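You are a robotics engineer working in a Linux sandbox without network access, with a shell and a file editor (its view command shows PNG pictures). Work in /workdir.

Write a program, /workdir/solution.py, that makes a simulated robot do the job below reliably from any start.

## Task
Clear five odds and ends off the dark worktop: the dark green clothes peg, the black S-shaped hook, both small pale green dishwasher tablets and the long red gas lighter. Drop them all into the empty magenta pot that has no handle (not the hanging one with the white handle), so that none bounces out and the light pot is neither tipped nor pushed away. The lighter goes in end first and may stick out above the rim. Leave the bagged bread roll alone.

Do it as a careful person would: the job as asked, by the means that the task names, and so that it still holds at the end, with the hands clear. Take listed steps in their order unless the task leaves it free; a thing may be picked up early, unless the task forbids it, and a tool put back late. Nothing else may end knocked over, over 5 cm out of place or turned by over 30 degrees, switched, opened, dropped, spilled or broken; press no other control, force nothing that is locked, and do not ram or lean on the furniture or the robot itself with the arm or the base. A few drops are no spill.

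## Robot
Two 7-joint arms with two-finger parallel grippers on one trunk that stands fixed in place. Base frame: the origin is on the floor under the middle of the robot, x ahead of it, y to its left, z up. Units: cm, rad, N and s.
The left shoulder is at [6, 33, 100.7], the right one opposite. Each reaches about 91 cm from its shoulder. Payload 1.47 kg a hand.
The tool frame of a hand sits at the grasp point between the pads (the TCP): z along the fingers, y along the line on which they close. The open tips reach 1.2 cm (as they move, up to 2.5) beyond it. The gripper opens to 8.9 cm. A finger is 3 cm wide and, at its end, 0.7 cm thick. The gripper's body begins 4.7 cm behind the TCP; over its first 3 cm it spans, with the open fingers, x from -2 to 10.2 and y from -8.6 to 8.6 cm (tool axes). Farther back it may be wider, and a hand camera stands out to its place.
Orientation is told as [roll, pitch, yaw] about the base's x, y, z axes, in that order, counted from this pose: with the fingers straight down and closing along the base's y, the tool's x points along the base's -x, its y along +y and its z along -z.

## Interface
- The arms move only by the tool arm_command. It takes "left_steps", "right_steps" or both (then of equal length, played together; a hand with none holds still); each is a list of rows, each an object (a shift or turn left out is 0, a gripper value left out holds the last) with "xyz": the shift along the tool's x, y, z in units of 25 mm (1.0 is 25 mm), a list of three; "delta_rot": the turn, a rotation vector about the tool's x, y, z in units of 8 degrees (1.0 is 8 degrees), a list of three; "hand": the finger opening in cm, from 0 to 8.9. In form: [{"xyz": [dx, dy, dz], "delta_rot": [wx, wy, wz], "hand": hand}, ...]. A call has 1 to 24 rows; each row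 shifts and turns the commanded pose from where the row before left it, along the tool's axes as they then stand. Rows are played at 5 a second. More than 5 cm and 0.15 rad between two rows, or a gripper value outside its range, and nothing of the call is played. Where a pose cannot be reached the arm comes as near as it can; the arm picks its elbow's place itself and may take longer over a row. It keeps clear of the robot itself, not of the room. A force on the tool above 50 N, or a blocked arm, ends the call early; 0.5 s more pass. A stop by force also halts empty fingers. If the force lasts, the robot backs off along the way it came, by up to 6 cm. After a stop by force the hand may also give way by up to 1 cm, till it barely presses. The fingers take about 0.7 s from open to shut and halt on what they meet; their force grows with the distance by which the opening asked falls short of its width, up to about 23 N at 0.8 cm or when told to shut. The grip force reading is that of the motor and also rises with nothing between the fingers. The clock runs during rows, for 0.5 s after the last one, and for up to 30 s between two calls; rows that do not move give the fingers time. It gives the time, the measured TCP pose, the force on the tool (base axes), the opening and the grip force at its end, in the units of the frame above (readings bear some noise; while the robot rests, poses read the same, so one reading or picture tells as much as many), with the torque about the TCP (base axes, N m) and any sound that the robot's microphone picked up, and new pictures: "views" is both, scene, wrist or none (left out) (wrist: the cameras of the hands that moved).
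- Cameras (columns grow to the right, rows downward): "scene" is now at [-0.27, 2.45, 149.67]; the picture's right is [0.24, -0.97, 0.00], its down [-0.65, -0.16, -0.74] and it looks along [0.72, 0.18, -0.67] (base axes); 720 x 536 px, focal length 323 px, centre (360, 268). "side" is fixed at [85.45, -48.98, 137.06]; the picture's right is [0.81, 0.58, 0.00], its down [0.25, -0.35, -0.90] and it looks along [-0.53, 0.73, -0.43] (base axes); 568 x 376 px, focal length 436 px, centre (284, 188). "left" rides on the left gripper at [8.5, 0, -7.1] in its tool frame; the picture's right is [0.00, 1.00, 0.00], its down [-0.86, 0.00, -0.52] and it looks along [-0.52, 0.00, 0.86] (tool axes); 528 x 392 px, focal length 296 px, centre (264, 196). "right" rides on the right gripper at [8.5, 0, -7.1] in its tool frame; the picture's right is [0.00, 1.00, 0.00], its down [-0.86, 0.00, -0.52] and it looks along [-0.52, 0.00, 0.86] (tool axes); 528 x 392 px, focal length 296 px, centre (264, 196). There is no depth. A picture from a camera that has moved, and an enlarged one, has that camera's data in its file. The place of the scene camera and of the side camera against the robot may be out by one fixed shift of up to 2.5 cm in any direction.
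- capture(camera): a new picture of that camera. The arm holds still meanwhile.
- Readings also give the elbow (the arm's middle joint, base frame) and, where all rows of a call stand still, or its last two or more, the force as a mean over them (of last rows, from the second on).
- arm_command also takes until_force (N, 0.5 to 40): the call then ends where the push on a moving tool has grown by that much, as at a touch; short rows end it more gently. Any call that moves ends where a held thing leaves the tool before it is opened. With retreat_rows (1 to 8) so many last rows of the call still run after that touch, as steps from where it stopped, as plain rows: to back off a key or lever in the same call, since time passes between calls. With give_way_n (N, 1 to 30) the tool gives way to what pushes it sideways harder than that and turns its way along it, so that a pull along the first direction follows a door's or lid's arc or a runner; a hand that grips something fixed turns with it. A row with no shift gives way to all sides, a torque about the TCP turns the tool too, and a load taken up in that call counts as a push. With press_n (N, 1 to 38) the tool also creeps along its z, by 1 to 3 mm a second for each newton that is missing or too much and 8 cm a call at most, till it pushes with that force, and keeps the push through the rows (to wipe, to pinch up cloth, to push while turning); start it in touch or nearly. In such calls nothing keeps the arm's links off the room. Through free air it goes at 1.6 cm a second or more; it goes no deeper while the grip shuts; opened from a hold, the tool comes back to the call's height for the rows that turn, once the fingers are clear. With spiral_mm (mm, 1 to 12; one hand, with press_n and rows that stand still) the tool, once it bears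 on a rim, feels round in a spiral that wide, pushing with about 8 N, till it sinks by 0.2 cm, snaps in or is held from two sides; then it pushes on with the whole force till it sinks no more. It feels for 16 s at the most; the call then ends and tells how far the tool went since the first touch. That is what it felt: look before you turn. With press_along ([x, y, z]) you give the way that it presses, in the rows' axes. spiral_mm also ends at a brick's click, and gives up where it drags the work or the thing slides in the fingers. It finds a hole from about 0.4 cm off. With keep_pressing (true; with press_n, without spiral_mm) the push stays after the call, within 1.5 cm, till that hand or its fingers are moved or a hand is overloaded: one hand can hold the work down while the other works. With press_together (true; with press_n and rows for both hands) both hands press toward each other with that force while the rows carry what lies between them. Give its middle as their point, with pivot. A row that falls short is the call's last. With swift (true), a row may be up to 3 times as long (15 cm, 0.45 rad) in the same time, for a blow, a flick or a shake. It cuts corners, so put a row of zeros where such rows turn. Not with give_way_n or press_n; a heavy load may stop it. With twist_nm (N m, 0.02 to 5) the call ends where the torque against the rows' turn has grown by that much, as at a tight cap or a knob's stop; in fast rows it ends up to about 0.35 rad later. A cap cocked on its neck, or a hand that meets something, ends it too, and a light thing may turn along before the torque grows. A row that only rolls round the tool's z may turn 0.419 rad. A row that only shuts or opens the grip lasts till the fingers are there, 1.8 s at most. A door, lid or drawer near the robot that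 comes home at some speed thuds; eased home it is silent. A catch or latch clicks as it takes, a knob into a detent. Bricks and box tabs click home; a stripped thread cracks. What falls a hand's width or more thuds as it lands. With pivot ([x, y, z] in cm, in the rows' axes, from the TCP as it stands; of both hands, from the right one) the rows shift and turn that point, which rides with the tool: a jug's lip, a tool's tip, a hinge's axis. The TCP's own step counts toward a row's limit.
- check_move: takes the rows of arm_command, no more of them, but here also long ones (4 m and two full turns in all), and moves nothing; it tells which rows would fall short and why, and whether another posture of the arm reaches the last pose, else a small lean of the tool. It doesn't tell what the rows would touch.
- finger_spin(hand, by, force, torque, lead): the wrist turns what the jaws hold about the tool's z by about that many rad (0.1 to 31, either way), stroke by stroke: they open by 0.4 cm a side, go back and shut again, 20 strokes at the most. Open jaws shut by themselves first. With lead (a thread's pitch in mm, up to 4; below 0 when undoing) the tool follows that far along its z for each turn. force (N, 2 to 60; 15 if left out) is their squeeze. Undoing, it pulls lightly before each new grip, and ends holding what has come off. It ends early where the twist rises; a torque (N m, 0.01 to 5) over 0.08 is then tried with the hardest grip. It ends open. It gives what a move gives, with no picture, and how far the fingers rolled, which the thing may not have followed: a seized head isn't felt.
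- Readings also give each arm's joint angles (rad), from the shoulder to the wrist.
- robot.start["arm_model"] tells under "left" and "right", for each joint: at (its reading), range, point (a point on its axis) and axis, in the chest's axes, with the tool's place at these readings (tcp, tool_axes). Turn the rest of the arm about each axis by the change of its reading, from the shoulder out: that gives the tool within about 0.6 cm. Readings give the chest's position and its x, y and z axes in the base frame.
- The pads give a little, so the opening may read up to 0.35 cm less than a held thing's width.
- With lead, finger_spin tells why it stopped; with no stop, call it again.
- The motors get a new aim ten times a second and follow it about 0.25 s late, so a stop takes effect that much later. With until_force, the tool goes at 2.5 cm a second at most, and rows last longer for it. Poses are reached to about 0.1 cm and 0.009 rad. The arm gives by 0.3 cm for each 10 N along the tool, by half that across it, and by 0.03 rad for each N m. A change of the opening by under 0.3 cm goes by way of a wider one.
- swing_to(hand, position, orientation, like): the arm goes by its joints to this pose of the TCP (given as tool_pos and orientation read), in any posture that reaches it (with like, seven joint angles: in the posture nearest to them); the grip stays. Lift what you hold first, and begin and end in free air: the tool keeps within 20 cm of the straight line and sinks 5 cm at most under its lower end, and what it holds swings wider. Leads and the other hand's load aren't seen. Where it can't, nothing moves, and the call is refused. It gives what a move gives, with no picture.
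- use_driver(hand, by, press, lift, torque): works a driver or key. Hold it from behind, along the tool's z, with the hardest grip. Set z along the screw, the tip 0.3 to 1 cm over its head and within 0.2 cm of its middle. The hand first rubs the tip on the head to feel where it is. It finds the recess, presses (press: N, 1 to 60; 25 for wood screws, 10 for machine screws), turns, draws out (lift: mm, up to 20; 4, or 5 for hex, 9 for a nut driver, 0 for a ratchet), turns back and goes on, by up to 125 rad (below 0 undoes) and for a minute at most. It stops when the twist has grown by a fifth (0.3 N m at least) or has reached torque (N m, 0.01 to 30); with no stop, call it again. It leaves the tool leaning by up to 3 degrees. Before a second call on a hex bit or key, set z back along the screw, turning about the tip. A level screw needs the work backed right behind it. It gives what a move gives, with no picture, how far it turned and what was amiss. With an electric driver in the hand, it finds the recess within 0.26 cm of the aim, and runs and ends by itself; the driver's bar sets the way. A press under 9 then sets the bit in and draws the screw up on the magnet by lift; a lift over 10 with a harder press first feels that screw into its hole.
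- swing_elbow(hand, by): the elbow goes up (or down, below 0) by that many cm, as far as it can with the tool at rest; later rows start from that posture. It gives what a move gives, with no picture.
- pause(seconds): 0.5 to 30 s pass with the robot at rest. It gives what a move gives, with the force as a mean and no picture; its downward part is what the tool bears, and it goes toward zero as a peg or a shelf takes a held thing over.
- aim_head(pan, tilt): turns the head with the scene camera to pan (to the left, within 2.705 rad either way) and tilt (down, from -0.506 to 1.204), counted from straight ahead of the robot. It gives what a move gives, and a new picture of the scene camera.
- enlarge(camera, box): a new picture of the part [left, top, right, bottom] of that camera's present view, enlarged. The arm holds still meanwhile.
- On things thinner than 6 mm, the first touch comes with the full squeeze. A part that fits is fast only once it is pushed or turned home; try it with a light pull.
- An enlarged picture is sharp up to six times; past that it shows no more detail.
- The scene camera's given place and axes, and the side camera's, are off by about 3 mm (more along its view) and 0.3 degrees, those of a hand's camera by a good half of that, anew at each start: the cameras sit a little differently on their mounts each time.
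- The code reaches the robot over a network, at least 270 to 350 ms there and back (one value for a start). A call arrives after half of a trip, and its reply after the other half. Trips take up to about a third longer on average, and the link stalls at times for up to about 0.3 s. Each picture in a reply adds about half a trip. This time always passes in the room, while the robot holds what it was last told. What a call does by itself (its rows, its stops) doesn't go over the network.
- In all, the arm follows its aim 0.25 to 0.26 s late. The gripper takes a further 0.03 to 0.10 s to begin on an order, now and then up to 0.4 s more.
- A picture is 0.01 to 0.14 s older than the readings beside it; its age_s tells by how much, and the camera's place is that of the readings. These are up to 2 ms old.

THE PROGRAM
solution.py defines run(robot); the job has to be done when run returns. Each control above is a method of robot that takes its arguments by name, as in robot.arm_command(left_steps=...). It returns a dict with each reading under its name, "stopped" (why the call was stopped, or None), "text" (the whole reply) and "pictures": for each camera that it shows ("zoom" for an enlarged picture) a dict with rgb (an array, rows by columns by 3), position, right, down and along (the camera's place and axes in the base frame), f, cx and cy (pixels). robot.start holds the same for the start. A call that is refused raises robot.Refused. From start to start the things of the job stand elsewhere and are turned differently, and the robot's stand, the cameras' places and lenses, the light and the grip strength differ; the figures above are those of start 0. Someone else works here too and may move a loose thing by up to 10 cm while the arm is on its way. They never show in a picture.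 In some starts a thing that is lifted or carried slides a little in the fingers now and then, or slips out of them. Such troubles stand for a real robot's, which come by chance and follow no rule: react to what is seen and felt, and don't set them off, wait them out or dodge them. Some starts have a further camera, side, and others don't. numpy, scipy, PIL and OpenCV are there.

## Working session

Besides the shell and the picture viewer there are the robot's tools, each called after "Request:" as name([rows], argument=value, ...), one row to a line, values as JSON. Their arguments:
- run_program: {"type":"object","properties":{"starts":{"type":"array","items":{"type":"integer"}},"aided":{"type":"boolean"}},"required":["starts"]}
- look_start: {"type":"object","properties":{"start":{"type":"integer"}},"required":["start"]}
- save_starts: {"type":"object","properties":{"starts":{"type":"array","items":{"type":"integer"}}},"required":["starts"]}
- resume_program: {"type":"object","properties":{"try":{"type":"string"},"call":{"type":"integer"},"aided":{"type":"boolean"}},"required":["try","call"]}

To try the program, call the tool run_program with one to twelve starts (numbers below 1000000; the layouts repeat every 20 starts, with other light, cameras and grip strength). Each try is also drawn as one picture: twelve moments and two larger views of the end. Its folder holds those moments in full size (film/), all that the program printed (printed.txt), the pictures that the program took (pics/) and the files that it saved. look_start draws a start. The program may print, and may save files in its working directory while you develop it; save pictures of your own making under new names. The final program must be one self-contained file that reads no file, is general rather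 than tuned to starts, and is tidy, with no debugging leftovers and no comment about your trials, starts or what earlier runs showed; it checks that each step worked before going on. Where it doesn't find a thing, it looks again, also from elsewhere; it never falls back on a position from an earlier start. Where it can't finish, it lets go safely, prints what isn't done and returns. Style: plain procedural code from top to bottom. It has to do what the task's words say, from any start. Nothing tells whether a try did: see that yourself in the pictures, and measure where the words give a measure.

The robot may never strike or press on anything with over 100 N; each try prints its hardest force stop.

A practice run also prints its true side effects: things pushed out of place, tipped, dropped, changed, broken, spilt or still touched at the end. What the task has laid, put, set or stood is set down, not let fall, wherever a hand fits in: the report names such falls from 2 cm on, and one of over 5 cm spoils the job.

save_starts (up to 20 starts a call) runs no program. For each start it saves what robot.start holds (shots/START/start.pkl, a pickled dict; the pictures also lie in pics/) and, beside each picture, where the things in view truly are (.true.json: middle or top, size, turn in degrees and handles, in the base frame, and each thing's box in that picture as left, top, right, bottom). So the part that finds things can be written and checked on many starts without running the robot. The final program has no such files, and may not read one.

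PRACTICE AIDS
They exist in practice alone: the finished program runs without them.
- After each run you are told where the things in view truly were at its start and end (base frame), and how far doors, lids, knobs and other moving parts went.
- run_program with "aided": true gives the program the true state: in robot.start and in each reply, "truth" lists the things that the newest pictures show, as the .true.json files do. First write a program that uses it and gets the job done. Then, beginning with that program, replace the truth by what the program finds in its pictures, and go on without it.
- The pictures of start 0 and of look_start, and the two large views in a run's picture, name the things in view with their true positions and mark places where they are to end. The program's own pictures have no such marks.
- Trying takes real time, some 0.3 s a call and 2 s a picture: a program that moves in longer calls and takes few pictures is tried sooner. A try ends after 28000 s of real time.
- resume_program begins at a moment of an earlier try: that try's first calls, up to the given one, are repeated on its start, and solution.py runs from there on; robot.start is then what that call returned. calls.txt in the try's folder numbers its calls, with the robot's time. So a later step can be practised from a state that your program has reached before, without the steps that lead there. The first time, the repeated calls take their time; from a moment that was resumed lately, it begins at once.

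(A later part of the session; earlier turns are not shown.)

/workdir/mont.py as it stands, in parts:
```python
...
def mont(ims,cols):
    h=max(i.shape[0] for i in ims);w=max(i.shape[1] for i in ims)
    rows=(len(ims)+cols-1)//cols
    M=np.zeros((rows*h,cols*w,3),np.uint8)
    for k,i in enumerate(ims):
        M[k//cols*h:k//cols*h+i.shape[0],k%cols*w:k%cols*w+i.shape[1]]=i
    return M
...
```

```bash
cd /workdir && cat parts/4_move.py parts/x_dbg.py parts/x_aided.py offline.py
```

```text
# ---------------------------------------------------------------- moving

def note(job, reply):
    """Keep the newest readings."""
    job["reply"] = reply
    job["joints"] = np.array(reply["right_joint angles"])
    axes = Rotation.from_euler("xyz", reply["right_orientation"]).as_matrix() @ FINGERS_DOWN
    near = job["joints"][6]
    job["pose"] = pose_of(job, np.array(reply["right_tool_pos"]), axes, near)
    if reply["stopped"] or "aim" not in job:
        job["aim"] = job["pose"]
    return reply


def move(job, corners, pace=3.5, **options):
    """Play straight legs through the corners at `pace` cm a row. True if nothing stopped them."""
    poses = [job["aim"]]
    for corner in corners:
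        change = corner - poses[-1]
        steps = max(np.linalg.norm(change[:3]) / pace, np.linalg.norm(change[3:]) / 0.1)
        count = int(steps + 1.9) if steps > 1 else 1
        weights = np.minimum(np.minimum(np.arange(count), np.arange(count)[::-1]) + 0.6, 1)
        poses += list(poses[-1] + np.cumsum(weights)[:, None] / weights.sum() * change)
    poses = np.array(poses)
    axes = axes_of(poses)
    rows = [{"xyz": ((poses[k + 1, :3] - poses[k, :3]) @ axes[k] / 2.5).tolist(),
             "delta_rot": (Rotation.from_matrix(axes[k].T @ axes[k + 1]).as_rotvec() / np.radians(8)).tolist()}
            for k in range(len(poses) - 1)]
    for first in range(0, len(rows), 24):
        job["aim"] = poses[min(first + 24, len(rows))]
        reply = note(job, job["robot"].arm_command(right_steps=rows[first:first + 24], **options))
        print("  mv t", reply["t"], np.round(job["aim"], 2), "err", np.round(job["pose"] - job["aim"], 2), "gap", reply["right_finger_gap"], "F", reply["right_ft_force"], "q", job["joints"].round(2), reply["stopped"])  # DEBUG
        if reply["stopped"]:
            return False
    return True


def set_gap(job, gap):
    reply = note(job, job["robot"].arm_command(right_steps=[{"hand": float(gap)}]))
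    print("  gap", gap, reply["right_finger_gap"], reply["right_grasp_force"], reply["right_ft_force"], reply["stopped"])  # DEBUG
    return reply["right_finger_gap"]


def swing(job, hand, joints):
    """Bring an arm into a posture by its joints."""
    tcp, axes, _, _ = forward(job, np.array([joints]), hand)
    angles = Rotation.from_matrix(axes[0] @ FINGERS_DOWN).as_euler("xyz")
    reply = note(job, job["robot"].swing_to(hand=hand, position=tcp[0].tolist(), orientation=angles.tolist(),
                                            like=[float(angle) for angle in joints]))
    job["aim"] = job["pose"]
    print("  swing t", reply["t"], hand, reply[hand + "_joint angles"], reply[hand + "_tool_pos"], reply["stopped"])  # DEBUG
    return not reply["stopped"]


def park_left_arm(job):
    """Draw the left arm back, the elbow first away from the side wall, its camera on the worktop."""
    swing(job, "left", [-0.05, -0.25, 0.2, 1.6, 0.0, 1.8, -2.4])
    swing(job, "left", [-0.5, -1.31, 0.0, 2.71, 0.68, 1.48, 1.95])
    tcp, axes, _, _ = forward(job, np.array([job["reply"]["left_joint angles"]]), "left")
    job["left_arm"] = [(tcp[0] - 4 * axes[0][:, 2], tcp[0] - 25 * axes[0][:, 2], 12.0)]

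import builtins as _b, json as _j
np.set_printoptions(precision=2,suppress=True,linewidth=200)
def print(*a):
    with open('log.txt','a') as f: _b.print(*a,file=f)
def truth_world(job):
    r=job['robot'].capture(camera='left')
    T=r['truth']
    print('   T','; '.join('%s %s %s %s'%(t['name'][-7:],t['centre'],t['yaw'],t['tilt']) for t in T if any(w in t['name'] for w in ('green peg','pot','tablet','hook','gas l'))))
    return T
def over(job,xy):
    az=np.arctan2(*(xy-job['shoulder'][:2])[::-1])
    R=leaning_axes(np.array([az-np.pi/2]),np.array([0.54]),np.array([0.]))[0]
    if R[2,0]<0 or R[:2,2]@[np.cos(az),np.sin(az)]<0: R=leaning_axes(np.array([az-np.pi/2]),np.array([-0.54]),np.array([0.]))[0]
    u=pose_of(job,np.array([*xy,122.])-R@[8.5,0,-7.1],R)
    way=route(job,obstacles(job),job['aim'],job['joints'],u,hand_balls(OPEN))
    print('over',u,way and way[1])
    if way: move(job,way[0]);set_gap(job,OPEN);job['robot'].capture(camera='right')
def run(robot):
    st=robot.start
    job={'robot':robot,'model':st['arm_model'],'chest':np.array(st['chest position']),'top':86.5,'things':[],'left_arm':[]}
    job['shoulder']=job['chest']+job['model']['right']['point'][0]
    note(job,st)
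    for t in st['truth']:
        c=np.array(t['centre']);n=t['name']
        kind={'green peg':'peg','black S-hook':'hook','dishwasher tablet':'tablet','red gas lighter':'lighter'}.get(n)
        if n=='magenta pot': job['pot']=c[:2]
        if kind=='hook':
            job['board']=c[:2]+[9.3,16.8]; job['bottle']=c[:2]+[27.5,6.9]
        if kind: job['things'].append({'kind':kind,'at':np.array([c[0],c[1],86.5]),'axes':turn(np.radians(t['yaw']+(89 if kind=='hook' else 0))*UP)})
    park_left_arm(job)
    robot.aim_head(pan=0.0,tilt=0.75)
    truth_world(job);over(job,job['pot']+[-4,-10]);over(job,job['pot'])
    print([t for t in robot.capture(camera='scene')['truth'] if 'liquid' in t['name']])
    for th in sorted(job['things'],key=lambda t:ORDER.index(t['kind'])):
        print('==',th['kind'],th['at'])
        way=None
        for o in grasp_options(job,th)[:40:2]:
            way=route(job,obstacles(job),job['aim'],job['joints'],o['hover'],hand_balls(o['gap']),[o['pose'],o['hover']])
            if way: break
        if not way: print('no way');continue
        print(' grasp',o,way[1])
        set_gap(job,o['gap']);move(job,way[0],views='wrist');truth_world(job)
        if th['kind']=='lighter':
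            move(job,[o['pose']],2,views='wrist')
        else:
            move(job,[backed(o['pose'],1.5)],2)
            if not move(job,[shifted(o['pose'],-0.5*UP)],0.2,until_force=3): move(job,[shifted(job['aim'],0.4*UP)])
            robot.capture(camera='right')
        g=set_gap(job,0)
        load=load_balls(th,job['pose']);R=axes_of(job['pose'])
        held={'kind':th['kind'],'at':(th['at']-job['pose'][:3])@R,'axes':R.T@th['axes']}
        job['things']=[t for t in job['things'] if t is not th]
        if not move(job,[shifted(job['aim'],1.5*UP),shifted(o['hover'],1.5*UP)],2,views='wrist'): truth_world(job);continue
        opts=stand_options(job,held,g+1.5,job['aim']) if th['kind']=='lighter' else drop_options(job,load,g+1.2,job['aim'])
        for d in opts[:40:2]:
            way=route(job,obstacles(job),job['aim'],job['joints'],d['hover'],np.concatenate([hand_balls(g),load]),[d['pose'],d['hover']])
            if way: break
        if not way: print('no way to pot',len(opts));return
        print(' drop',d,way[1])
        if not move(job,way[0],2.5,views='wrist'): truth_world(job);continue
        truth_world(job)
        if th['kind']=='lighter':
            move(job,[d['pose']+0.3*(d['hover']-d['pose'])],2)
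            move(job,[d['pose']],0.3,until_force=2,views='wrist')
            set_gap(job,g+1.5)
            robot.pause(seconds=1)
            move(job,[backed(job['aim'],8)],2,views='wrist')
        else:
            move(job,[d['pose']],2,views='wrist')
            set_gap(job,g+1.2)
            move(job,[d['hover']],2,views='wrist')
        if th['kind'] in ('hook','lighter'): over(job,job['pot'])
        truth_world(job)
ORDER=['peg','hook','tablet','lighter']
import glob,json,pickle,time,sys,numpy as np
np.set_printoptions(precision=2,suppress=True,linewidth=170)
def build(parts):
    return ''.join(open(f).read() for f in parts)
def truth(s):
    seen={}
    for f in glob.glob(f'shots/{s}/pics/*.true.json'):
        for t in json.load(open(f))['things']: seen[(t['name'],tuple(t['centre']))]=t
    return list(seen.values())
def world(G,T,st):
    job={'model':st['arm_model'],'chest':np.array(st['chest position']),'shoulder':np.array([6,-33,100.7]),'top':86.5,'things':[],'left_arm':[]}
    for t in T:
        c=np.array(t['centre']);n=t['name']
        kind={'green peg':'peg','black S-hook':'hook','dishwasher tablet':'tablet','red gas lighter':'lighter'}.get(n)
        if n=='magenta pot': job['pot']=c[:2]
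        if kind=='hook':
            job['board']=c[:2]+[9.3,16.8]; job['bottle']=c[:2]+[27.5,6.9]
        if kind: job['things'].append({'kind':kind,'at':np.array([c[0],c[1],86.5]),'axes':G['turn'](np.radians(t['yaw']+(89 if kind=='hook' else 0))*G['UP'])})
    return job
if __name__=='__main__':
    G={};exec(build(['parts/1_head.py','parts/2_arm.py','parts/3_plan.py']),G)
    for s in range(20):
        st=pickle.load(open(f'shots/{s}/start.pkl','rb'));job=world(G,truth(s),st)
        out=[]
        t0=time.time()
        for th in sorted(job['things'],key=lambda t:t['kind']):
            o=G['grasp_options'](job,th)
            if o: 
                u=o[0]['pose'];out.append('%s %.1f c%.1f t%d y%d'%(th['kind'][:3],o[0]['score'],o[0]['clear'],np.degrees(np.hypot(u[4],u[5])),np.degrees(u[3])))
            else: out.append(th['kind']+' NONE')
        print(s,' | '.join(out),'%.1fs'%(time.time()-t0))
```

```bash
cd /workdir && cat mont.py tri.py rect.py lib0.py tab.py; ls runs runs/008_start1 runs/008_start1/pics; cat runs/008_start1/log.txt | cut -c1-220 | head -40
```

```text
import pickle,numpy as np,cv2,sys
def mont(ims,cols):
    h=max(i.shape[0] for i in ims);w=max(i.shape[1] for i in ims)
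    rows=(len(ims)+cols-1)//cols
    M=np.zeros((rows*h,cols*w,3),np.uint8)
    for k,i in enumerate(ims):
        M[k//cols*h:k//cols*h+i.shape[0],k%cols*w:k%cols*w+i.shape[1]]=i
    return M
if __name__=='__main__':
  for cam in ['scene','side','left']:
    ims=[]
    for s in range(20):
        st=pickle.load(open(f'shots/{s}/start.pkl','rb'))
        if cam not in st['pictures']: continue
        im=st['pictures'][cam]['rgb'][:,:,::-1].copy()
        cv2.putText(im,str(s),(10,30),0,1,(0,255,255),2)
        ims.append(im)
    for j in range(0,len(ims),6):
        cv2.imwrite(f'/tmp/m_{cam}_{j//6}.png',mont(ims[j:j+6],3))
import json,numpy as np,glob,cv2
def load(f):
    p=json.load(open(f.replace('.png','.json')))
    p={k:(np.array(v) if isinstance(v,list) else v) for k,v in p.items()}
    p['rgb']=cv2.imread(f)[:,:,::-1].copy(); return p
def ray(p,u,v):
    d=p['along']+p['right']*(u-p['cx'])/p['f']+p['down']*(v-p['cy'])/p['f']; return d/np.linalg.norm(d)
def tri(obs):
    A=np.zeros((3,3));b=np.zeros(3);L=[]
    for p,u,v in obs:
        d=ray(p,u,v);M=np.eye(3)-np.outer(d,d);A+=M;b+=M@p['position'];L.append((M,p['position']))
    X=np.linalg.solve(A,b); return X.round(1),[round(float(np.linalg.norm(M@(X-o))),2) for M,o in L]
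if __name__=='__main__':
    fs=[f for f in sorted(glob.glob('runs/003_start0/pics/*.png')) if 'zoom' not in f and '000' not in f and 'scene' not in f]
    P=[load(f) for f in fs]
    def o(x,y): return P[y//392*4+x//528],x%528,y%392
    def T(n,*pts): print(n,*tri([o(*p) for p in pts]))
    def Z(n,x,y,z=86.5):
        p,u,v=o(x,y);d=ray(p,u,v);print(n,(p['position']+d*(z-p['position'][2])/d[2]).round(1))
    T('cap',(323,308),(821,300),(1365,291),(1868,269),(289,665),(866,714),(1527,680),(1791,1053),(232,1496),(731,1453))
    T('paddle tip',(1973,178),(418,576),(978,606),(1316,1063),(1877,950),(323,1373),(823,1370))
    T('tap top',(181,225),(672,203),(1213,218),(1724,213),(693,660),(1294,643))
    T('spout',(1160,204),(1665,181),(628,631),(1230,618),(10,1444))
    T('skimmer',(226,348),(713,334),(1253,335),(186,706),(360,917),(787,925))
    T('jug',(1393,303),(1920,279),(340,654),(1868,1057),(312,1513))
    T('sponge',(258,267),(752,251),(1309,256),(1832,244),(804,693),(1410,668),(2046,611))
    T('hang pot bottom',(321,965),(752,965))
    T('cupboard corner',(246,1099),(781,1091))
    T('handleL',(280,1149),(810,1130))
    T('jar rim near',(1758,277),(174,647),(724,711),(1338,697),(336,865),(756,872))
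    T('white holder bottom',(290,265),(780,247),(1846,1010),(284,1471),(788,1368))
    Z('sink left',1299,90);Z('sink left',758,500);Z('sink left',1356,450);Z('sink back',1260,594);Z('sink left',131,1370)
    Z('edge',1200,922);Z('edge',1500,912);Z('corner',1524,912);Z('wall',1496,1005)
    Z('rack foot',334,612);Z('back wall',1640,1040);Z('back wall',1800,604)
    Z('bottle base',1438,566);Z('bottle base',1480,546);Z('bottle base',293,218);Z('bottle base',325,216)
    p=P[14]
    Z('wall floor',1330,1400,0)
    P=[load('runs/003_start0/pics/000_left.png')]
    Z('wall floor',367,55,0);Z('wall floor',377,2,0)
from tri import *
from lib0 import proj
from mont import mont
def rectify(p,o,a,b,ra,rb,res=20):
    A,B=np.meshgrid(np.arange(*ra,1/res),np.arange(rb[1],rb[0],-1/res))
    X=np.array(o)+A[...,None]*np.array(a)+B[...,None]*np.array(b)
    u,v,_=proj(p,X)
    im=cv2.remap(p['rgb'][:,:,::-1],(u-.5).astype('f4'),(v-.5).astype('f4'),cv2.INTER_LINEAR)
    im=(255*(im/255)**0.7).astype(np.uint8)
    st=2 if res<30 else 1
    for x in range(int(np.ceil(ra[0]/st))*st,int(ra[1])+1,st):
        c=int((x-ra[0])*res);im[:,c:c+1]=im[:,c:c+1]//2+np.uint8([0,110,110]);cv2.putText(im,str(x),(c+2,12),0,.4,(0,255,255))
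    for y in range(int(np.ceil(rb[0]/st))*st,int(rb[1])+1,st):
        c=int((rb[1]-y)*res);im[c:c+1]=im[c:c+1]//2+np.uint8([0,110,110]);cv2.putText(im,str(y),(2,c-2),0,.4,(0,255,255))
    return im
if __name__=='__main__':
    L=lambda n:load('runs/003_start0/pics/'+n+'.png')
    Z=lambda n:load('runs/002_start0/pics/%03d_zoom.png'%n)
    ims=[rectify(L('029_zoom'),[57.05,0,0],[0,1,0],[0,0,1],(18,50),(86,118),16),rectify(L('037_left'),[57.05,0,0],[0,1,0],[0,0,1],(18,50),(86,118),16),
     rectify(L('025_zoom'),[76.4,12.1,86.5],[.9,-.44,0],[0,0,1],(-12,12),(-2,24),20),
     rectify(L('006_zoom'),[63,9,86.5],[.97,-.24,0],[0,0,1],(-8,8),(-2,14),32),
     rectify(Z(13),[49.1,-3,86.5],[.83,-.56,0],[0,0,1],(-5,5),(-1,21),24),
     rectify(Z(12),[49.1,-3,86.5],[.56,.83,0],[0,0,1],(-5,5),(-1,21),24),
     rectify(Z(3),[57.4,1.2,86.5],[.978,-.208,0],[0,0,1],(-4,4),(-2,5),64),
     rectify(L('036_zoom'),[0,0,87.4],[0,-1,0],[1,0,0],(-10,0),(44,54),50),
     ]
    cv2.imwrite('/tmp/a.png',mont(ims,4))
import numpy as np
from scipy.spatial.transform import Rotation as Rot
R0=np.diag([-1.,1,-1])
def pose(r,h): return np.array(r[h+'_tool_pos']), Rot.from_euler('xyz',r[h+'_orientation']).as_matrix()@R0
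def ori(yaw,tilt=0,az=0):
    """yaw about vertical first, then lean the fingers by tilt toward azimuth az (deg)"""
    a=np.radians(az)
    return Rot.from_rotvec(np.radians(tilt)*np.array([np.sin(a),-np.cos(a),0])).as_matrix()@Rot.from_euler('z',yaw,degrees=True).as_matrix()@R0
def rows(p0,Ra,p1,Rb,step=4.0,rstep=0.13,hand=None):
    w=Rot.from_matrix(Ra.T@Rb).as_rotvec()
    n=int(max(1,np.ceil(np.linalg.norm(p1-p0)/step),np.ceil(np.linalg.norm(w)/rstep)))
    out=[];R=Ra
    for i in range(n):
        d={'xyz':(R.T@(p1-p0)/n/2.5).tolist(),'delta_rot':(w/n/np.radians(8)).tolist()}
        if hand is not None: d['hand']=hand
        out.append(d); R=R@Rot.from_rotvec(w/n).as_matrix()
    return out
S={}
def go(robot,h,p,R=None,step=4.0,hand=None,**kw):
    p0,Ra=pose(S['r'],h)
    if R is None: R=Ra
    rr=rows(p0,Ra,np.array(p,float),R,step,hand=hand)
    for i in range(0,len(rr),24):
        k=dict(kw)
        if i+24<len(rr): k.pop('views',None)
        r=S['r']=robot.arm_command(**{h+'_steps':rr[i:i+24]},**k)
        if r['stopped']: break
    p2,R2=pose(r,h)
    print(h,'t',r['t'],'to',np.round(p,1),'err',np.round(p2-p,2),round(Rot.from_matrix(R2.T@R).magnitude(),3),'q',r[h+'_joint angles'],'el',r[h+'_elbow'],'gap',r[h+'_finger_gap'],'F',r[h+'_ft_force'],r['stopped'])
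    return r
def grip(robot,h,g,n=1,**kw):
    r=S['r']=robot.arm_command(**{h+'_steps':[{'hand':g}]*n},**kw)
    print('grip',g,r[h+'_finger_gap'],r[h+'_grasp_force'],r[h+'_ft_force'],r['stopped'])
    return r
def proj(p,X):
    d=np.array(X)-p['position']; z=d@p['along']
    return p['cx']+p['f']*(d@p['right'])/z, p['cy']+p['f']*(d@p['down'])/z, z
import json,glob,pickle,sys
import os
for s in sorted(int(x) for x in os.listdir('shots')):
    st=pickle.load(open(f'shots/{s}/start.pkl','rb'))
    seen={}
    for f in glob.glob(f'shots/{s}/pics/*.true.json'):
        for t in json.load(open(f))['things']:
            seen[(t['name'],tuple(t['centre']))]=t
    print('==',s,list(st['pictures']),st['left_tool_pos'],st['right_tool_pos'],st['chest position'],st['head pan, tilt'],st['pictures']['scene']['f'],st['pictures']['left']['f'],st['pictures']['left']['rgb'].shape,st['pictures']['scene']['rgb'].shape)
    for k,t in sorted(seen.items()):
        if any(w in k[0] for w in ['green peg','pot','tablet','hook','gas lighter','bread','paddle']):
            print('  ',k[0][:16].ljust(16),t['centre'],t.get('size'),t.get('yaw'),t.get('tilt'),t.get('foot_top_z'))
runs:
002_start0
003_start0
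004_start0
005_start0
006_start2
007_start1
007_start19
007_start3
007_start4
007_start6
007_start8
008_start1
008_start19
008_start4
008_start6

runs/008_start1:
calls.txt
film
film.png
log.txt
pics
printed.txt
solution.py

runs/008_start1/pics:
000_left.json
000_left.png
000_right.json
000_right.png
000_scene.json
000_scene.png
000_side.json
000_side.png
004_scene.json
004_scene.png
005_left.json
005_left.png
010_right.json
010_right.png
014_right.json
014_right.png
015_scene.json
015_scene.png
017_right.json
017_right.png
019_left.json
019_left.png
024_right.json
024_right.png
026_right.json
026_right.png
027_right.json
027_right.png
029_left.json
029_left.png
030_right.json
030_right.png
032_right.json
032_right.png
034_left.json
034_left.png
036_right.json
036_right.png
038_left.json
038_left.png
043_right.json
043_right.png
045_right.json
045_right.png
047_right.json
047_right.png
048_left.json
048_left.png
049_right.json
049_right.png
052_right.json
052_right.png
056_right.json
056_right.png
057_left.json
057_left.png
059_right.json
059_right.png
061_right.json
061_right.png
062_left.json
062_left.png
066_right.json
066_right.png
068_right.json
068_right.png
069_right.json
069_right.png
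071_left.json
071_left.png
072_right.json
072_right.png
074_right.json
074_right.png
076_left.json
076_left.png
078_right.json
078_right.png
080_right.json
080_right.png
081_left.json
081_left.png
085_right.json
085_right.png
087_right.json
087_right.png
088_right.json
088_right.png
090_left.json
090_left.png
091_right.json
091_right.png
093_right.json
093_right.png
094_left.json
094_left.png
097_right.json
097_right.png
098_left.json
098_left.png
099_right.json
099_right.png
101_right.json
101_right.png
103_right.json
103_right.png
104_left.json
104_left.png
106_right.json
106_right.png
110_right.json
110_right.png
113_right.json
113_right.png
114_left.json
114_left.png
  swing t 1.8 left [-0.017, -0.246, 0.175, 1.597, -0.007, 1.803, -2.393] [42.56, 26.79, 120.52] None
  swing t 7.7 left [-0.508, -1.312, 0.003, 2.709, 0.684, 1.484, 1.95] [29.25, 28.6, 110.18] None
   T een peg [59.1, -9.8, 87.2] -91.0 0; nta pot [70.7, 2.5, 92.3] -122.0 0;  tablet [62.8, 14.1, 87.2] 175.0 0;  S-hook [58.9, 0.2, 87.4] 1.0 76;  tablet [70.6, -11.0, 87.2] -159.0 0; lighter [84.1, -2.9, 96.5] 50.0 0
over [ 63.34  -8.91 111.54  -2.74   0.21  -0.5 ] 3.0
  mv t 15.9 [ 58.82 -10.11 113.32  -2.3    0.18  -0.42] err [-0.04 -0.08  0.19  0.   -0.    0.  ] gap 8.9 F [0.4, 0.2, -0.2] q [ 0.78 -0.01 -0.37  1.74 -0.01  0.97 -0.44] None
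  mv t 17.8 [ 63.34  -8.91 111.54  -2.74   0.21  -0.5 ] err [ 0.02 -0.11 -0.02  0.01  0.   -0.  ] gap 8.9 F [-0.1, 1.8, 0.0] q [ 0.76  0.1  -0.38  1.72  0.06  0.79 -0.04] None
  gap 8.9 8.9 0.2 [0.5, -0.1, 0.1] None
over [ 67.51   0.75 111.54  -2.64   0.26  -0.47] 3.0
  mv t 21.1 [ 67.51   0.75 111.54  -2.64   0.26  -0.47] err [-0.04  0.05  0.1   0.   -0.01  0.  ] gap 8.9 F [0.6, 0.5, 0.0] q [ 0.78  0.41 -0.37  1.31  0.19  0.91 -0.1 ] None
  gap 8.9 8.9 0.1 [-0.3, 0.5, -0.2] None
[{'name': 'washing-up liquid', 'centre': [86.6, 7.4, 98.8], 'size': [8.6, 4.8, 24.7], 'yaw': -24.0, 'tilt': 0, 'foot_top_z': [86.5, 111.2]}]
== peg [59.1 -9.8 86.5]
 grasp {'pose': array([59.1 , -9.8 , 89.2 , -1.59,  0.  , -0.  ]), 'hover': array([59.1 , -9.8 , 97.2 , -1.59,  0.  ,  0.  ]), 'gap': 3.4000000000000004, 'width': 1.2, 'score': np.float64(2.6), 'clear': np.float64(2.9503
  gap 3.4000000000000004 3.39 0.1 [-0.7, 0.4, 0.6] None
  mv t 28.8 [59.1  -9.8  97.2  -1.59  0.    0.  ] err [-0.04 -0.05 -0.03  0.    0.    0.  ] gap 3.39 F [0.9, 0.0, 0.1] q [ 0.6   0.38 -0.22  1.55  0.09  1.23 -1.2 ] None
   T een peg [59.1, -9.8, 87.2] -91.0 0; nta pot [70.7, 2.5, 92.3] -122.0 0;  tablet [62.8, 14.1, 87.2] 175.0 0;  S-hook [58.9, 0.2, 87.4] 1.0 76;  tablet [70.6, -11.0, 87.2] -159.0 0; lighter [84.1, -2.9, 96.5] 50.0 0
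  mv t 31.4 [59.1  -9.8  90.7  -1.59  0.    0.  ] err [ 0.09 -0.1  -0.    0.   -0.    0.  ] gap 3.39 F [-0.5, -0.5, 0.8] q [ 0.58  0.43 -0.21  1.66  0.1   1.07 -1.21] None
  mv t 34.5 [59.06 -9.78 88.97 -1.59 -0.    0.  ] err [0. 0. 0. 0. 0. 0.] gap 3.39 F [-0.6, 0.4, -0.6] q [ 0.62  0.45 -0.24  1.69  0.12  1.02 -1.22] stopped in row 11 (right hand): the force on the tool changed by as muc
  mv t 35.6 [59.06 -9.78 89.37 -1.59 -0.    0.  ] err [ 0.03 -0.09  0.01  0.    0.    0.  ] gap 3.39 F [-0.3, -0.1, 0.4] q [ 0.61  0.44 -0.24  1.68  0.12  1.03 -1.22] None
  gap 0 1.18 22.1 [0.7, 0.0, 0.6] None
  mv t 39.4 [59.1  -9.8  98.7  -1.59  0.    0.  ] err [-0.01 -0.07  0.01  0.   -0.    0.  ] gap 1.18 F [0.7, 0.2, -0.9] q [ 0.6   0.37 -0.24  1.51  0.09  1.27 -1.2 ] None
 drop {'pose': array([70.23,  1.98, 96.84, -2.27,  0.28, -0.24]), 'hover': array([ 69.66,   1.29, 105.48,  -2.27,   0.28,  -0.24]), 'score': np.float64(2.520670928981929), 'clear': np.float64(1.0200438499450684)} 3.0
  mv t 43.0 [ 69.66   1.29 105.48  -2.27   0.28  -0.24] err [-0.22 -0.01  0.03  0.    0.   -0.  ] gap 1.18 F [-0.6, 0.0, -0.6] q [ 0.58  0.67 -0.24  0.98  0.33  1.19 -0.53] None
   T een peg [70.0, 1.9, 103.6] -130.0 22; nta pot [70.7, 2.5, 92.3] -122.0 0;  tablet [62.8, 14.1, 87.2] 175.0 0;  S-hook [58.9, 0.2, 87.4] 1.0 76;  tablet [70.6, -11.0, 87.2] -159.0 0; lighter [84.1, -2.9, 96.5] 50.0 0
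  mv t 45.9 [70.23  1.98 96.84 -2.27  0.28 -0.24] err [ 0.1  -0.13  0.14  0.    0.   -0.  ] gap 1.18 F [-0.1, 0.3, -0.2] q [ 0.62  0.71 -0.26  1.16  0.38  0.98 -0.59] None
  gap 2.38 2.42 0.0 [0.6, -0.8, 0.6] None
  mv t 49.4 [ 69.66   1.29 105.48  -2.27   0.28  -0.24] err [ 0.12  0.03  0.04  0.    0.   -0.  ] gap 2.42 F [-0.3, -0.2, 0.0] q [ 0.58  0.69 -0.26  0.94  0.35  1.2  -0.54] None
   T een peg [70.0, 2.5, 87.5] -130.0 90; nta pot [70.7, 2.5, 92.3] -122.0 0;  tablet [62.8, 14.1, 87.2] 175.0 0;  S-hook [58.9, 0.2, 87.4] 1.0 76;  tablet [70.6, -11.0, 87.2] -159.0 0; lighter [84.1, -2.9, 96.5] 50.0 0
== hook [58.9  0.2 86.5]
 grasp {'pose': array([58.9 ,  0.45, 89.54, -1.57,  0.73, -0.  ]), 'hover': array([58.9 , -4.9 , 95.49, -1.57,  0.73, -0.  ]), 'gap': 5.6, 'width': 3.0, 'score': np.float64(1.93125017333086), 'clear': np.float64(1.981969
  gap 5.6 5.61 0.0 [-0.7, 0.2, -0.2] None
  mv t 55.2 [58.9  -4.9  95.49 -1.57  0.73 -0.  ] err [0.02 0.01 0.04 0.   0.   0.  ] gap 5.61 F [-1.2, -1.1, 0.0] q [ 0.34  0.32 -0.08  1.81  0.91  1.   -1.82] None
   T een peg [70.0, 2.5, 87.5] -130.0 90; nta pot [70.7, 2.5, 92.3] -122.0 0;  tablet [62.8, 14.1, 87.2] 175.0 0;  S-hook [58.9, 0.2, 87.4] 1.0 76;  tablet [70.6, -11.0, 87.2] -159.0 0; lighter [84.1, -2.9, 96.5] 50.0 0
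  mv t 57.8 [58.9  -0.55 90.66 -1.57  0.73 -0.  ] err [-0.02  0.1   0.14  0.    0.    0.  ] gap 5.61 F [-0.1, 0.3, -1.1] q [ 0.43  0.43 -0.08  1.8   0.99  0.9  -1.85] None
  mv t 61.0 [58.98  0.38 89.13 -1.57  0.74 -0.  ] err [0. 0. 0. 0. 0. 0.] gap 5.61 F [-0.3, 0.4, -0.3] q [ 0.44  0.47 -0.06  1.79  1.01  0.87 -1.87] stopped in row 11 (right hand): the force on the tool changed by as muc
  mv t 62.1 [58.98  0.38 89.53 -1.57  0.74 -0.  ] err [ 0.01  0.01 -0.01  0.    0.    0.  ] gap 5.61 F [0.1, 0.2, -0.5] q [ 0.44  0.46 -0.07  1.79  1.01  0.87 -1.87] None
  gap 0 3.92 21.6 [0.3, -0.4, 0.0] None
  mv t 66.5 [58.9  -4.9  96.99 -1.57  0.73 -0.  ] err [-0.05  0.08 -0.04 -0.   -0.01  0.  ] gap 3.92 F [-0.5, 0.9, 0.6] q [ 0.38  0.31 -0.12  1.8   0.89  1.03 -1.78] None
 drop {'pose': array([70.79,  2.53, 99.  , -1.57,  0.86,  0.  ]), 'hover': array([ 70.79,   0.64, 105.34,  -1.57,   0.86,   0.  ]), 'score': np.float64(1.8249011794378576), 'clear': np.float64(1.0981404924392701)} 2.9895
  mv t 69.8 [ 70.79   0.64 105.34  -1.57   0.86   0.  ] err [ 0.15 -0.    0.08  0.   -0.   -0.  ] gap 3.92 F [0.1, 0.0, -0.2] q [ 0.28  0.78 -0.06  0.92  0.91  1.31 -1.52] None
```

View /workdir/start0/pics/000_scene.png

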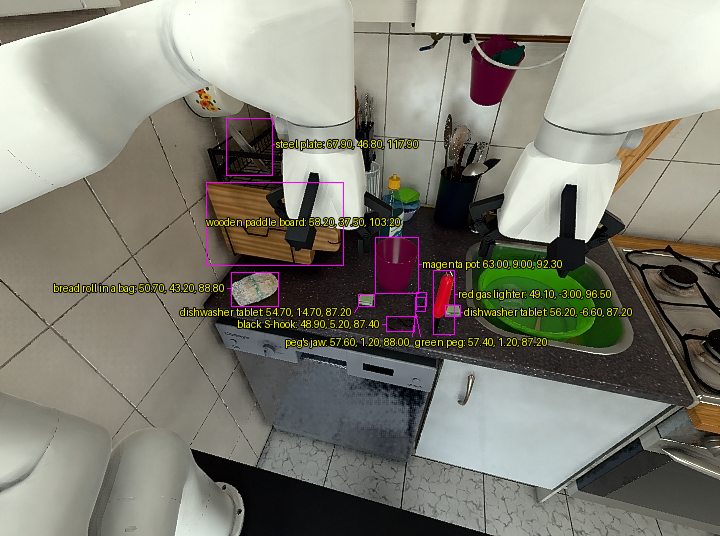

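```bash
cd /workdir && python3 -c "
from mont import *
import cv2
d='runs/008_start1/pics/'
ns=['005_left','010_right','014_right','017_right','024_right','026_right','027_right','036_right','043_right','045_right','047_right','056_right']
ims=[]
for n in ns:
    im=cv2.imread(d+n+'.png');cv2.putText(im,n,(5,20),0,.6,(0,255,255),2);ims.append(im)
cv2.imwrite('/tmp/a.png',mont(ims,3))
"; python3 tab.py | cut -c1-150 | grep -v "paddle\|bread\|hook" | head -130
```

```text
== 0 ['scene', 'right', 'left', 'side'] [35.76, 15.97, 119.23] [37.68, -10.68, 119.96] [-0.01, 0.02, 100.71] [0.241, 0.733] 322.8 296.0 (392, 528, 3) 
   dishwasher table [54.7, 14.7, 87.2] [2.6, 3.6, 1.4] 3.0 0 [86.5, 87.9]
   dishwasher table [56.2, -6.6, 87.2] [2.6, 3.6, 1.4] 12.0 0 [86.5, 87.9]
   green peg        [57.4, 1.2, 87.2] [6.0, 1.2, 1.4] -12.0 0 [86.5, 87.9]
   magenta pot      [63.0, 9.0, 92.3] [10.6, 10.3, 11.5] -90.0 0 [86.5, 98.0]
   red gas lighter  [49.1, -3.0, 96.5] [4.1, 2.1, 19.9] 146.0 0 [86.5, 106.4]
== 1 ['scene', 'right', 'left', 'side'] [30.5, 9.8, 129.35] [35.61, -16.26, 122.44] [0.0, 0.0, 100.72] [-0.29, 0.613] 287.9 296.0 (392, 528, 3) (536, 
   dishwasher table [62.8, 14.1, 87.2] [2.6, 3.6, 1.4] 175.0 0 [86.5, 87.9]
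   dishwasher table [70.6, -11.0, 87.2] [2.6, 3.6, 1.4] -159.0 0 [86.5, 87.9]
   green peg        [59.1, -9.8, 87.2] [6.0, 1.2, 1.4] -91.0 0 [86.5, 87.9]
   magenta pot      [70.7, 2.5, 92.3] [10.6, 10.3, 11.5] -122.0 0 [86.5, 98.0]
   red gas lighter  [84.1, -2.9, 96.5] [4.1, 2.1, 19.9] 50.0 0 [86.5, 106.4]
== 2 ['scene', 'right', 'left', 'side'] [35.17, 17.23, 126.44] [36.58, -14.02, 125.4] [0.01, 0.01, 100.7] [0.159, 0.611] 270.9 296.0 (392, 528, 3) (53
   dishwasher table [51.9, -7.7, 87.2] [2.6, 3.6, 1.4] 23.0 0 [86.5, 87.9]
   dishwasher table [51.9, 12.3, 87.2] [2.6, 3.6, 1.4] 136.0 0 [86.5, 87.9]
   green peg        [60.7, 10.8, 87.2] [6.0, 1.2, 1.4] 91.0 0 [86.5, 87.9]
   magenta pot      [64.7, -2.8, 92.3] [10.6, 10.3, 11.5] -45.0 0 [86.5, 98.0]
   red gas lighter  [80.7, -1.7, 96.5] [4.1, 2.1, 19.9] 74.0 0 [86.5, 106.4]
== 3 ['scene', 'right', 'left', 'side'] [26.32, 18.25, 128.95] [31.32, -6.68, 125.37] [0.01, -0.01, 100.7] [-0.04, 0.653] 325.6 296.0 (392, 528, 3) (5
   dishwasher table [47.5, 16.5, 87.2] [2.6, 3.6, 1.4] -75.0 0 [86.5, 87.9]
   dishwasher table [48.1, 9.6, 87.2] [2.6, 3.6, 1.4] -142.0 0 [86.5, 87.9]
   green peg        [55.5, 11.1, 87.2] [6.0, 1.2, 1.4] -86.0 0 [86.5, 87.9]
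   magenta pot      [63.0, 4.0, 92.3] [10.6, 10.3, 11.5] -90.0 0 [86.5, 98.0]
   red gas lighter  [72.8, -2.0, 96.5] [4.1, 2.1, 19.9] -116.0 0 [86.5, 106.4]
== 4 ['scene', 'right', 'left', 'side'] [36.55, 14.08, 125.53] [30.85, -8.66, 126.6] [-0.01, -0.0, 100.71] [0.211, 0.597] 292.5 296.0 (392, 528, 3) (5
   dishwasher table [49.1, -11.8, 87.2] [2.6, 3.6, 1.4] -160.0 0 [86.5, 87.9]
   dishwasher table [56.6, 13.9, 87.2] [2.6, 3.6, 1.4] 77.0 0 [86.5, 87.9]
   green peg        [50.3, 16.3, 87.2] [6.0, 1.2, 1.4] -58.0 0 [86.5, 87.9]
   magenta pot      [61.9, 2.7, 92.3] [10.6, 10.3, 11.5] 142.0 0 [86.5, 98.0]
   red gas lighter  [68.9, -10.3, 96.5] [4.1, 2.1, 19.9] 143.0 0 [86.5, 106.4]
== 5 ['scene', 'right', 'left', 'side'] [32.58, 21.74, 128.99] [37.04, -12.73, 122.99] [-0.0, 0.0, 100.69] [-0.058, 0.897] 272.3 296.0 (392, 528, 3) (
   dishwasher table [52.8, 20.1, 87.2] [2.6, 3.6, 1.4] 46.0 0 [86.5, 87.9]
   dishwasher table [62.3, -5.2, 87.2] [2.6, 3.6, 1.4] 86.0 0 [86.5, 87.9]
   green peg        [59.6, 15.5, 87.2] [6.0, 1.2, 1.4] -113.0 0 [86.5, 87.9]
   magenta pot      [68.0, 9.0, 92.3] [10.6, 10.3, 11.5] -90.0 0 [86.5, 98.0]
   red gas lighter  [79.6, 0.1, 96.5] [4.1, 2.1, 19.9] -75.0 0 [86.5, 106.4]
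== 6 ['scene', 'right', 'left', 'side'] [37.06, 12.68, 122.74] [30.71, -9.13, 126.34] [0.0, 0.02, 100.7] [-0.04, 0.606] 366.7 296.0 (392, 528, 3) (536
   dishwasher table [57.9, 7.3, 87.2] [2.6, 3.6, 1.4] 110.0 0 [86.5, 87.9]
   dishwasher table [66.2, -11.5, 87.2] [2.6, 3.6, 1.4] -44.0 0 [86.5, 87.9]
   green peg        [70.8, 14.8, 87.2] [6.0, 1.2, 1.4] -175.0 0 [86.5, 87.9]
   magenta pot      [70.5, 3.4, 92.3] [10.6, 10.3, 11.5] -161.0 0 [86.5, 98.0]
   red gas lighter  [78.0, -6.8, 96.5] [4.1, 2.1, 19.9] 70.0 0 [86.5, 106.4]
== 7 ['scene', 'right', 'left', 'side'] [36.15, 15.06, 121.09] [35.55, -16.45, 123.68] [0.01, -0.0, 100.69] [-0.208, 0.763] 313.4 296.0 (392, 528, 3) 
   dishwasher table [52.0, -13.0, 87.2] [2.6, 3.6, 1.4] 34.0 0 [86.5, 87.9]
   dishwasher table [59.0, 10.3, 87.2] [2.6, 3.6, 1.4] 16.0 0 [86.5, 87.9]
   green peg        [64.6, -6.7, 87.2] [6.0, 1.2, 1.4] 164.0 0 [86.5, 87.9]
   magenta pot      [69.1, 8.7, 92.3] [10.6, 10.3, 11.5] -8.0 0 [86.5, 98.0]
   red gas lighter  [73.8, -9.6, 96.5] [4.1, 2.1, 19.9] -127.0 0 [86.5, 106.4]
== 8 ['scene', 'right', 'left', 'side'] [34.97, 17.63, 124.33] [30.62, -9.43, 129.4] [0.01, -0.01, 100.7] [-0.223, 0.585] 320.4 296.0 (392, 528, 3) (5
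   dishwasher table [62.2, -8.8, 87.2] [2.6, 3.6, 1.4] -51.0 0 [86.5, 87.9]
   dishwasher table [68.4, 13.6, 87.2] [2.6, 3.6, 1.4] -121.0 0 [86.5, 87.9]
   green peg        [60.5, 9.7, 87.2] [6.0, 1.2, 1.4] 48.0 0 [86.5, 87.9]
   magenta pot      [74.0, 1.6, 92.3] [10.6, 10.3, 11.5] 171.0 0 [86.5, 98.0]
   red gas lighter  [69.8, -11.0, 96.5] [4.1, 2.1, 19.9] -78.0 0 [86.5, 106.4]
== 9 ['scene', 'right', 'left', 'side'] [28.72, 14.19, 127.81] [31.0, -8.03, 127.69] [-0.0, -0.01, 100.7] [-0.124, 0.635] 316.9 296.0 (392, 528, 3) (5
   dishwasher table [52.6, 19.6, 87.2] [2.6, 3.6, 1.4] -91.0 0 [86.5, 87.9]
   dishwasher table [61.3, -7.2, 87.2] [2.6, 3.6, 1.4] 117.0 0 [86.5, 87.9]
   green peg        [59.6, 15.6, 87.2] [6.0, 1.2, 1.4] 16.0 0 [86.5, 87.9]
   magenta pot      [64.3, 5.4, 92.3] [10.6, 10.3, 11.5] 14.0 0 [86.5, 98.0]
   red gas lighter  [73.6, -1.4, 96.5] [4.1, 2.1, 19.9] -109.0 0 [86.5, 106.4]
== 10 ['scene', 'right', 'left', 'side'] [34.87, 17.81, 124.49] [37.02, -12.73, 123.97] [0.0, -0.01, 100.72] [0.058, 0.744] 328.7 296.0 (392, 528, 3) 
   dishwasher table [55.0, 17.0, 87.2] [2.6, 3.6, 1.4] -90.0 0 [86.5, 87.9]
   dishwasher table [63.1, -7.7, 87.2] [2.6, 3.6, 1.4] -37.0 0 [86.5, 87.9]
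   green peg        [54.4, 10.9, 87.2] [6.0, 1.2, 1.4] 67.0 0 [86.5, 87.9]
   magenta pot      [68.0, 8.1, 92.3] [10.6, 10.3, 11.5] -115.0 0 [86.5, 98.0]
   red gas lighter  [75.7, -7.3, 96.5] [4.1, 2.1, 19.9] -176.0 0 [86.5, 106.4]
== 11 ['scene', 'right', 'left', 'side'] [35.8, 15.86, 121.91] [30.64, -9.32, 124.74] [-0.0, 0.0, 100.71] [-0.061, 0.789] 322.0 296.0 (392, 528, 3) (5
   dishwasher table [59.1, 10.1, 87.2] [2.6, 3.6, 1.4] -95.0 0 [86.5, 87.9]
   dishwasher table [60.0, 17.0, 87.2] [2.6, 3.6, 1.4] -90.0 0 [86.5, 87.9]
   green peg        [69.7, 13.5, 87.2] [6.0, 1.2, 1.4] -13.0 0 [86.5, 87.9]
   magenta pot      [73.1, 0.6, 92.3] [10.6, 10.3, 11.5] 40.0 0 [86.5, 98.0]
   red gas lighter  [61.1, -12.2, 96.5] [4.1, 2.1, 19.9] 75.0 0 [86.5, 106.4]
== 12 ['scene', 'right', 'left', 'side'] [27.9, 15.76, 121.64] [36.9, -13.11, 121.71] [-0.01, -0.0, 100.68] [-0.091, 0.648] 276.7 296.0 (392, 528, 3) 
   dishwasher table [52.9, -8.7, 87.2] [2.6, 3.6, 1.4] -53.0 0 [86.5, 87.9]
   dishwasher table [54.8, 3.9, 87.2] [2.6, 3.6, 1.4] -2.0 0 [86.5, 87.9]
   green peg        [47.2, 11.3, 87.2] [6.0, 1.2, 1.4] -52.0 0 [86.5, 87.9]
   magenta pot      [63.8, 8.6, 92.3] [10.6, 10.3, 11.5] -13.0 0 [86.5, 98.0]
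   red gas lighter  [76.0, -9.6, 96.5] [4.1, 2.1, 19.9] 62.0 0 [86.5, 106.4]
== 13 ['scene', 'right', 'left', 'side'] [36.73, 13.55, 124.52] [34.6, -18.3, 124.52] [-0.0, 0.0, 100.7] [-0.023, 0.794] 280.0 296.0 (392, 528, 3) (53
   dishwasher table [55.2, -13.0, 87.2] [2.6, 3.6, 1.4] 14.0 0 [86.5, 87.9]
   dishwasher table [58.3, 7.5, 87.2] [2.6, 3.6, 1.4] -53.0 0 [86.5, 87.9]
   green peg        [62.4, -11.4, 87.2] [6.0, 1.2, 1.4] 144.0 0 [86.5, 87.9]
   magenta pot      [64.4, -2.2, 92.3] [10.6, 10.3, 11.5] -92.0 0 [86.5, 98.0]
   red gas lighter  [74.0, -9.1, 96.5] [4.1, 2.1, 19.9] -112.0 0 [86.5, 106.4]
== 14 ['scene', 'right', 'left', 'side'] [35.91, 15.68, 122.6] [36.9, -12.97, 120.21] [-0.02, 0.02, 100.7] [0.218, 0.841] 278.5 296.0 (392, 528, 3) (5
   dishwasher table [46.1, 15.2, 87.2] [2.6, 3.6, 1.4] 166.0 0 [86.5, 87.9]
   dishwasher table [56.7, -8.4, 87.2] [2.6, 3.6, 1.4] -139.0 0 [86.5, 87.9]
   green peg        [67.5, -4.5, 87.2] [6.0, 1.2, 1.4] -125.0 0 [86.5, 87.9]
   magenta pot      [57.8, 4.2, 92.3] [10.6, 10.3, 11.5] 95.0 0 [86.5, 98.0]
   red gas lighter  [73.9, -0.6, 96.5] [4.1, 2.1, 19.9] -89.0 0 [86.5, 106.4]
== 15 ['scene', 'right', 'left', 'side'] [29.86, 11.64, 126.61] [34.39, -18.73, 125.82] [0.01, -0.0, 100.7] [-0.019, 0.586] 328.6 296.0 (392, 528, 3) 
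   dishwasher table [55.0, 17.0, 87.2] [2.6, 3.6, 1.4] -90.0 0 [86.5, 87.9]
   dishwasher table [68.3, -12.2, 87.2] [2.6, 3.6, 1.4] 79.0 0 [86.5, 87.9]
   green peg        [58.7, -11.5, 87.2] [6.0, 1.2, 1.4] 96.0 0 [86.5, 87.9]
   magenta pot      [65.0, 7.0, 92.3] [10.6, 10.3, 11.5] 94.0 0 [86.5, 98.0]
   red gas lighter  [78.1, -11.7, 96.5] [4.1, 2.1, 19.9] -31.0 0 [86.5, 106.4]
== 16 ['scene', 'right', 'left', 'side'] [35.68, 16.17, 122.51] [35.08, -17.43, 121.24] [0.0, 0.0, 100.7] [-0.082, 0.874] 364.4 296.0 (392, 528, 3) (5
   dishwasher table [47.8, 16.1, 87.2] [2.6, 3.6, 1.4] -14.0 0 [86.5, 87.9]
   dishwasher table [72.9, -8.4, 87.2] [2.6, 3.6, 1.4] 69.0 0 [86.5, 87.9]
   green peg        [51.9, 9.7, 87.2] [6.0, 1.2, 1.4] 114.0 0 [86.5, 87.9]
   magenta pot      [62.2, 7.3, 92.3] [10.6, 10.3, 11.5] -81.0 0 [86.5, 98.0]
   red gas lighter  [61.7, -12.4, 96.5] [4.1, 2.1, 19.9] 167.0 0 [86.5, 106.4]
== 17 ['scene', 'right', 'left', 'side'] [29.73, 11.94, 130.11] [36.67, -13.69, 122.14] [0.0, -0.0, 100.71] [0.346, 0.735] 282.4 296.0 (392, 528, 3) (
   dishwasher table [55.3, 14.5, 87.2] [2.6, 3.6, 1.4] -9.0 0 [86.5, 87.9]
   dishwasher table [63.7, -12.0, 87.2] [2.6, 3.6, 1.4] -37.0 0 [86.5, 87.9]
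   green peg        [68.9, 13.4, 87.2] [6.0, 1.2, 1.4] 175.0 0 [86.5, 87.9]
   magenta pot      [66.3, 3.1, 92.3] [10.6, 10.3, 11.5] -159.0 0 [86.5, 98.0]
   red gas lighter  [76.6, -9.1, 96.5] [4.1, 2.1, 19.9] 43.0 0 [86.5, 106.4]
== 18 ['scene', 'right', 'left', 'side'] [35.07, 17.42, 120.5] [35.49, -16.55, 120.4] [-0.0, 0.03, 100.7] [0.044, 0.822] 293.7 296.0 (392, 528, 3) (53
   dishwasher table [52.9, -12.1, 87.2] [2.6, 3.6, 1.4] -159.0 0 [86.5, 87.9]
   dishwasher table [56.7, 13.9, 87.2] [2.6, 3.6, 1.4] -80.0 0 [86.5, 87.9]
   green peg        [52.6, 6.0, 87.2] [6.0, 1.2, 1.4] -15.0 0 [86.5, 87.9]
   magenta pot      [69.1, -4.2, 92.3] [10.6, 10.3, 11.5] 13.0 0 [86.5, 98.0]
   red gas lighter  [64.4, 12.8, 96.5] [4.1, 2.1, 19.9] 97.0 0 [86.5, 106.4]
== 19 ['scene', 'right', 'left', 'side'] [28.72, 14.21, 127.99] [35.23, -17.09, 119.75] [0.01, 0.01, 100.7] [-0.223, 0.677] 295.0 296.0 (392, 528, 3) 
   dishwasher table [58.1, 16.5, 87.2] [2.6, 3.6, 1.4] 23.0 0 [86.5, 87.9]
   dishwasher table [79.9, -11.7, 87.2] [2.6, 3.6, 1.4] 21.0 0 [86.5, 87.9]
   green peg        [70.3, -6.5, 87.2] [6.0, 1.2, 1.4] -169.0 0 [86.5, 87.9]
   magenta pot      [70.3, 4.2, 92.3] [10.6, 10.3, 11.5] -136.0 0 [86.5, 98.0]
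   red gas lighter  [68.1, -12.5, 96.5] [4.1, 2.1, 19.9] 94.0 0 [86.5, 106.4]
```

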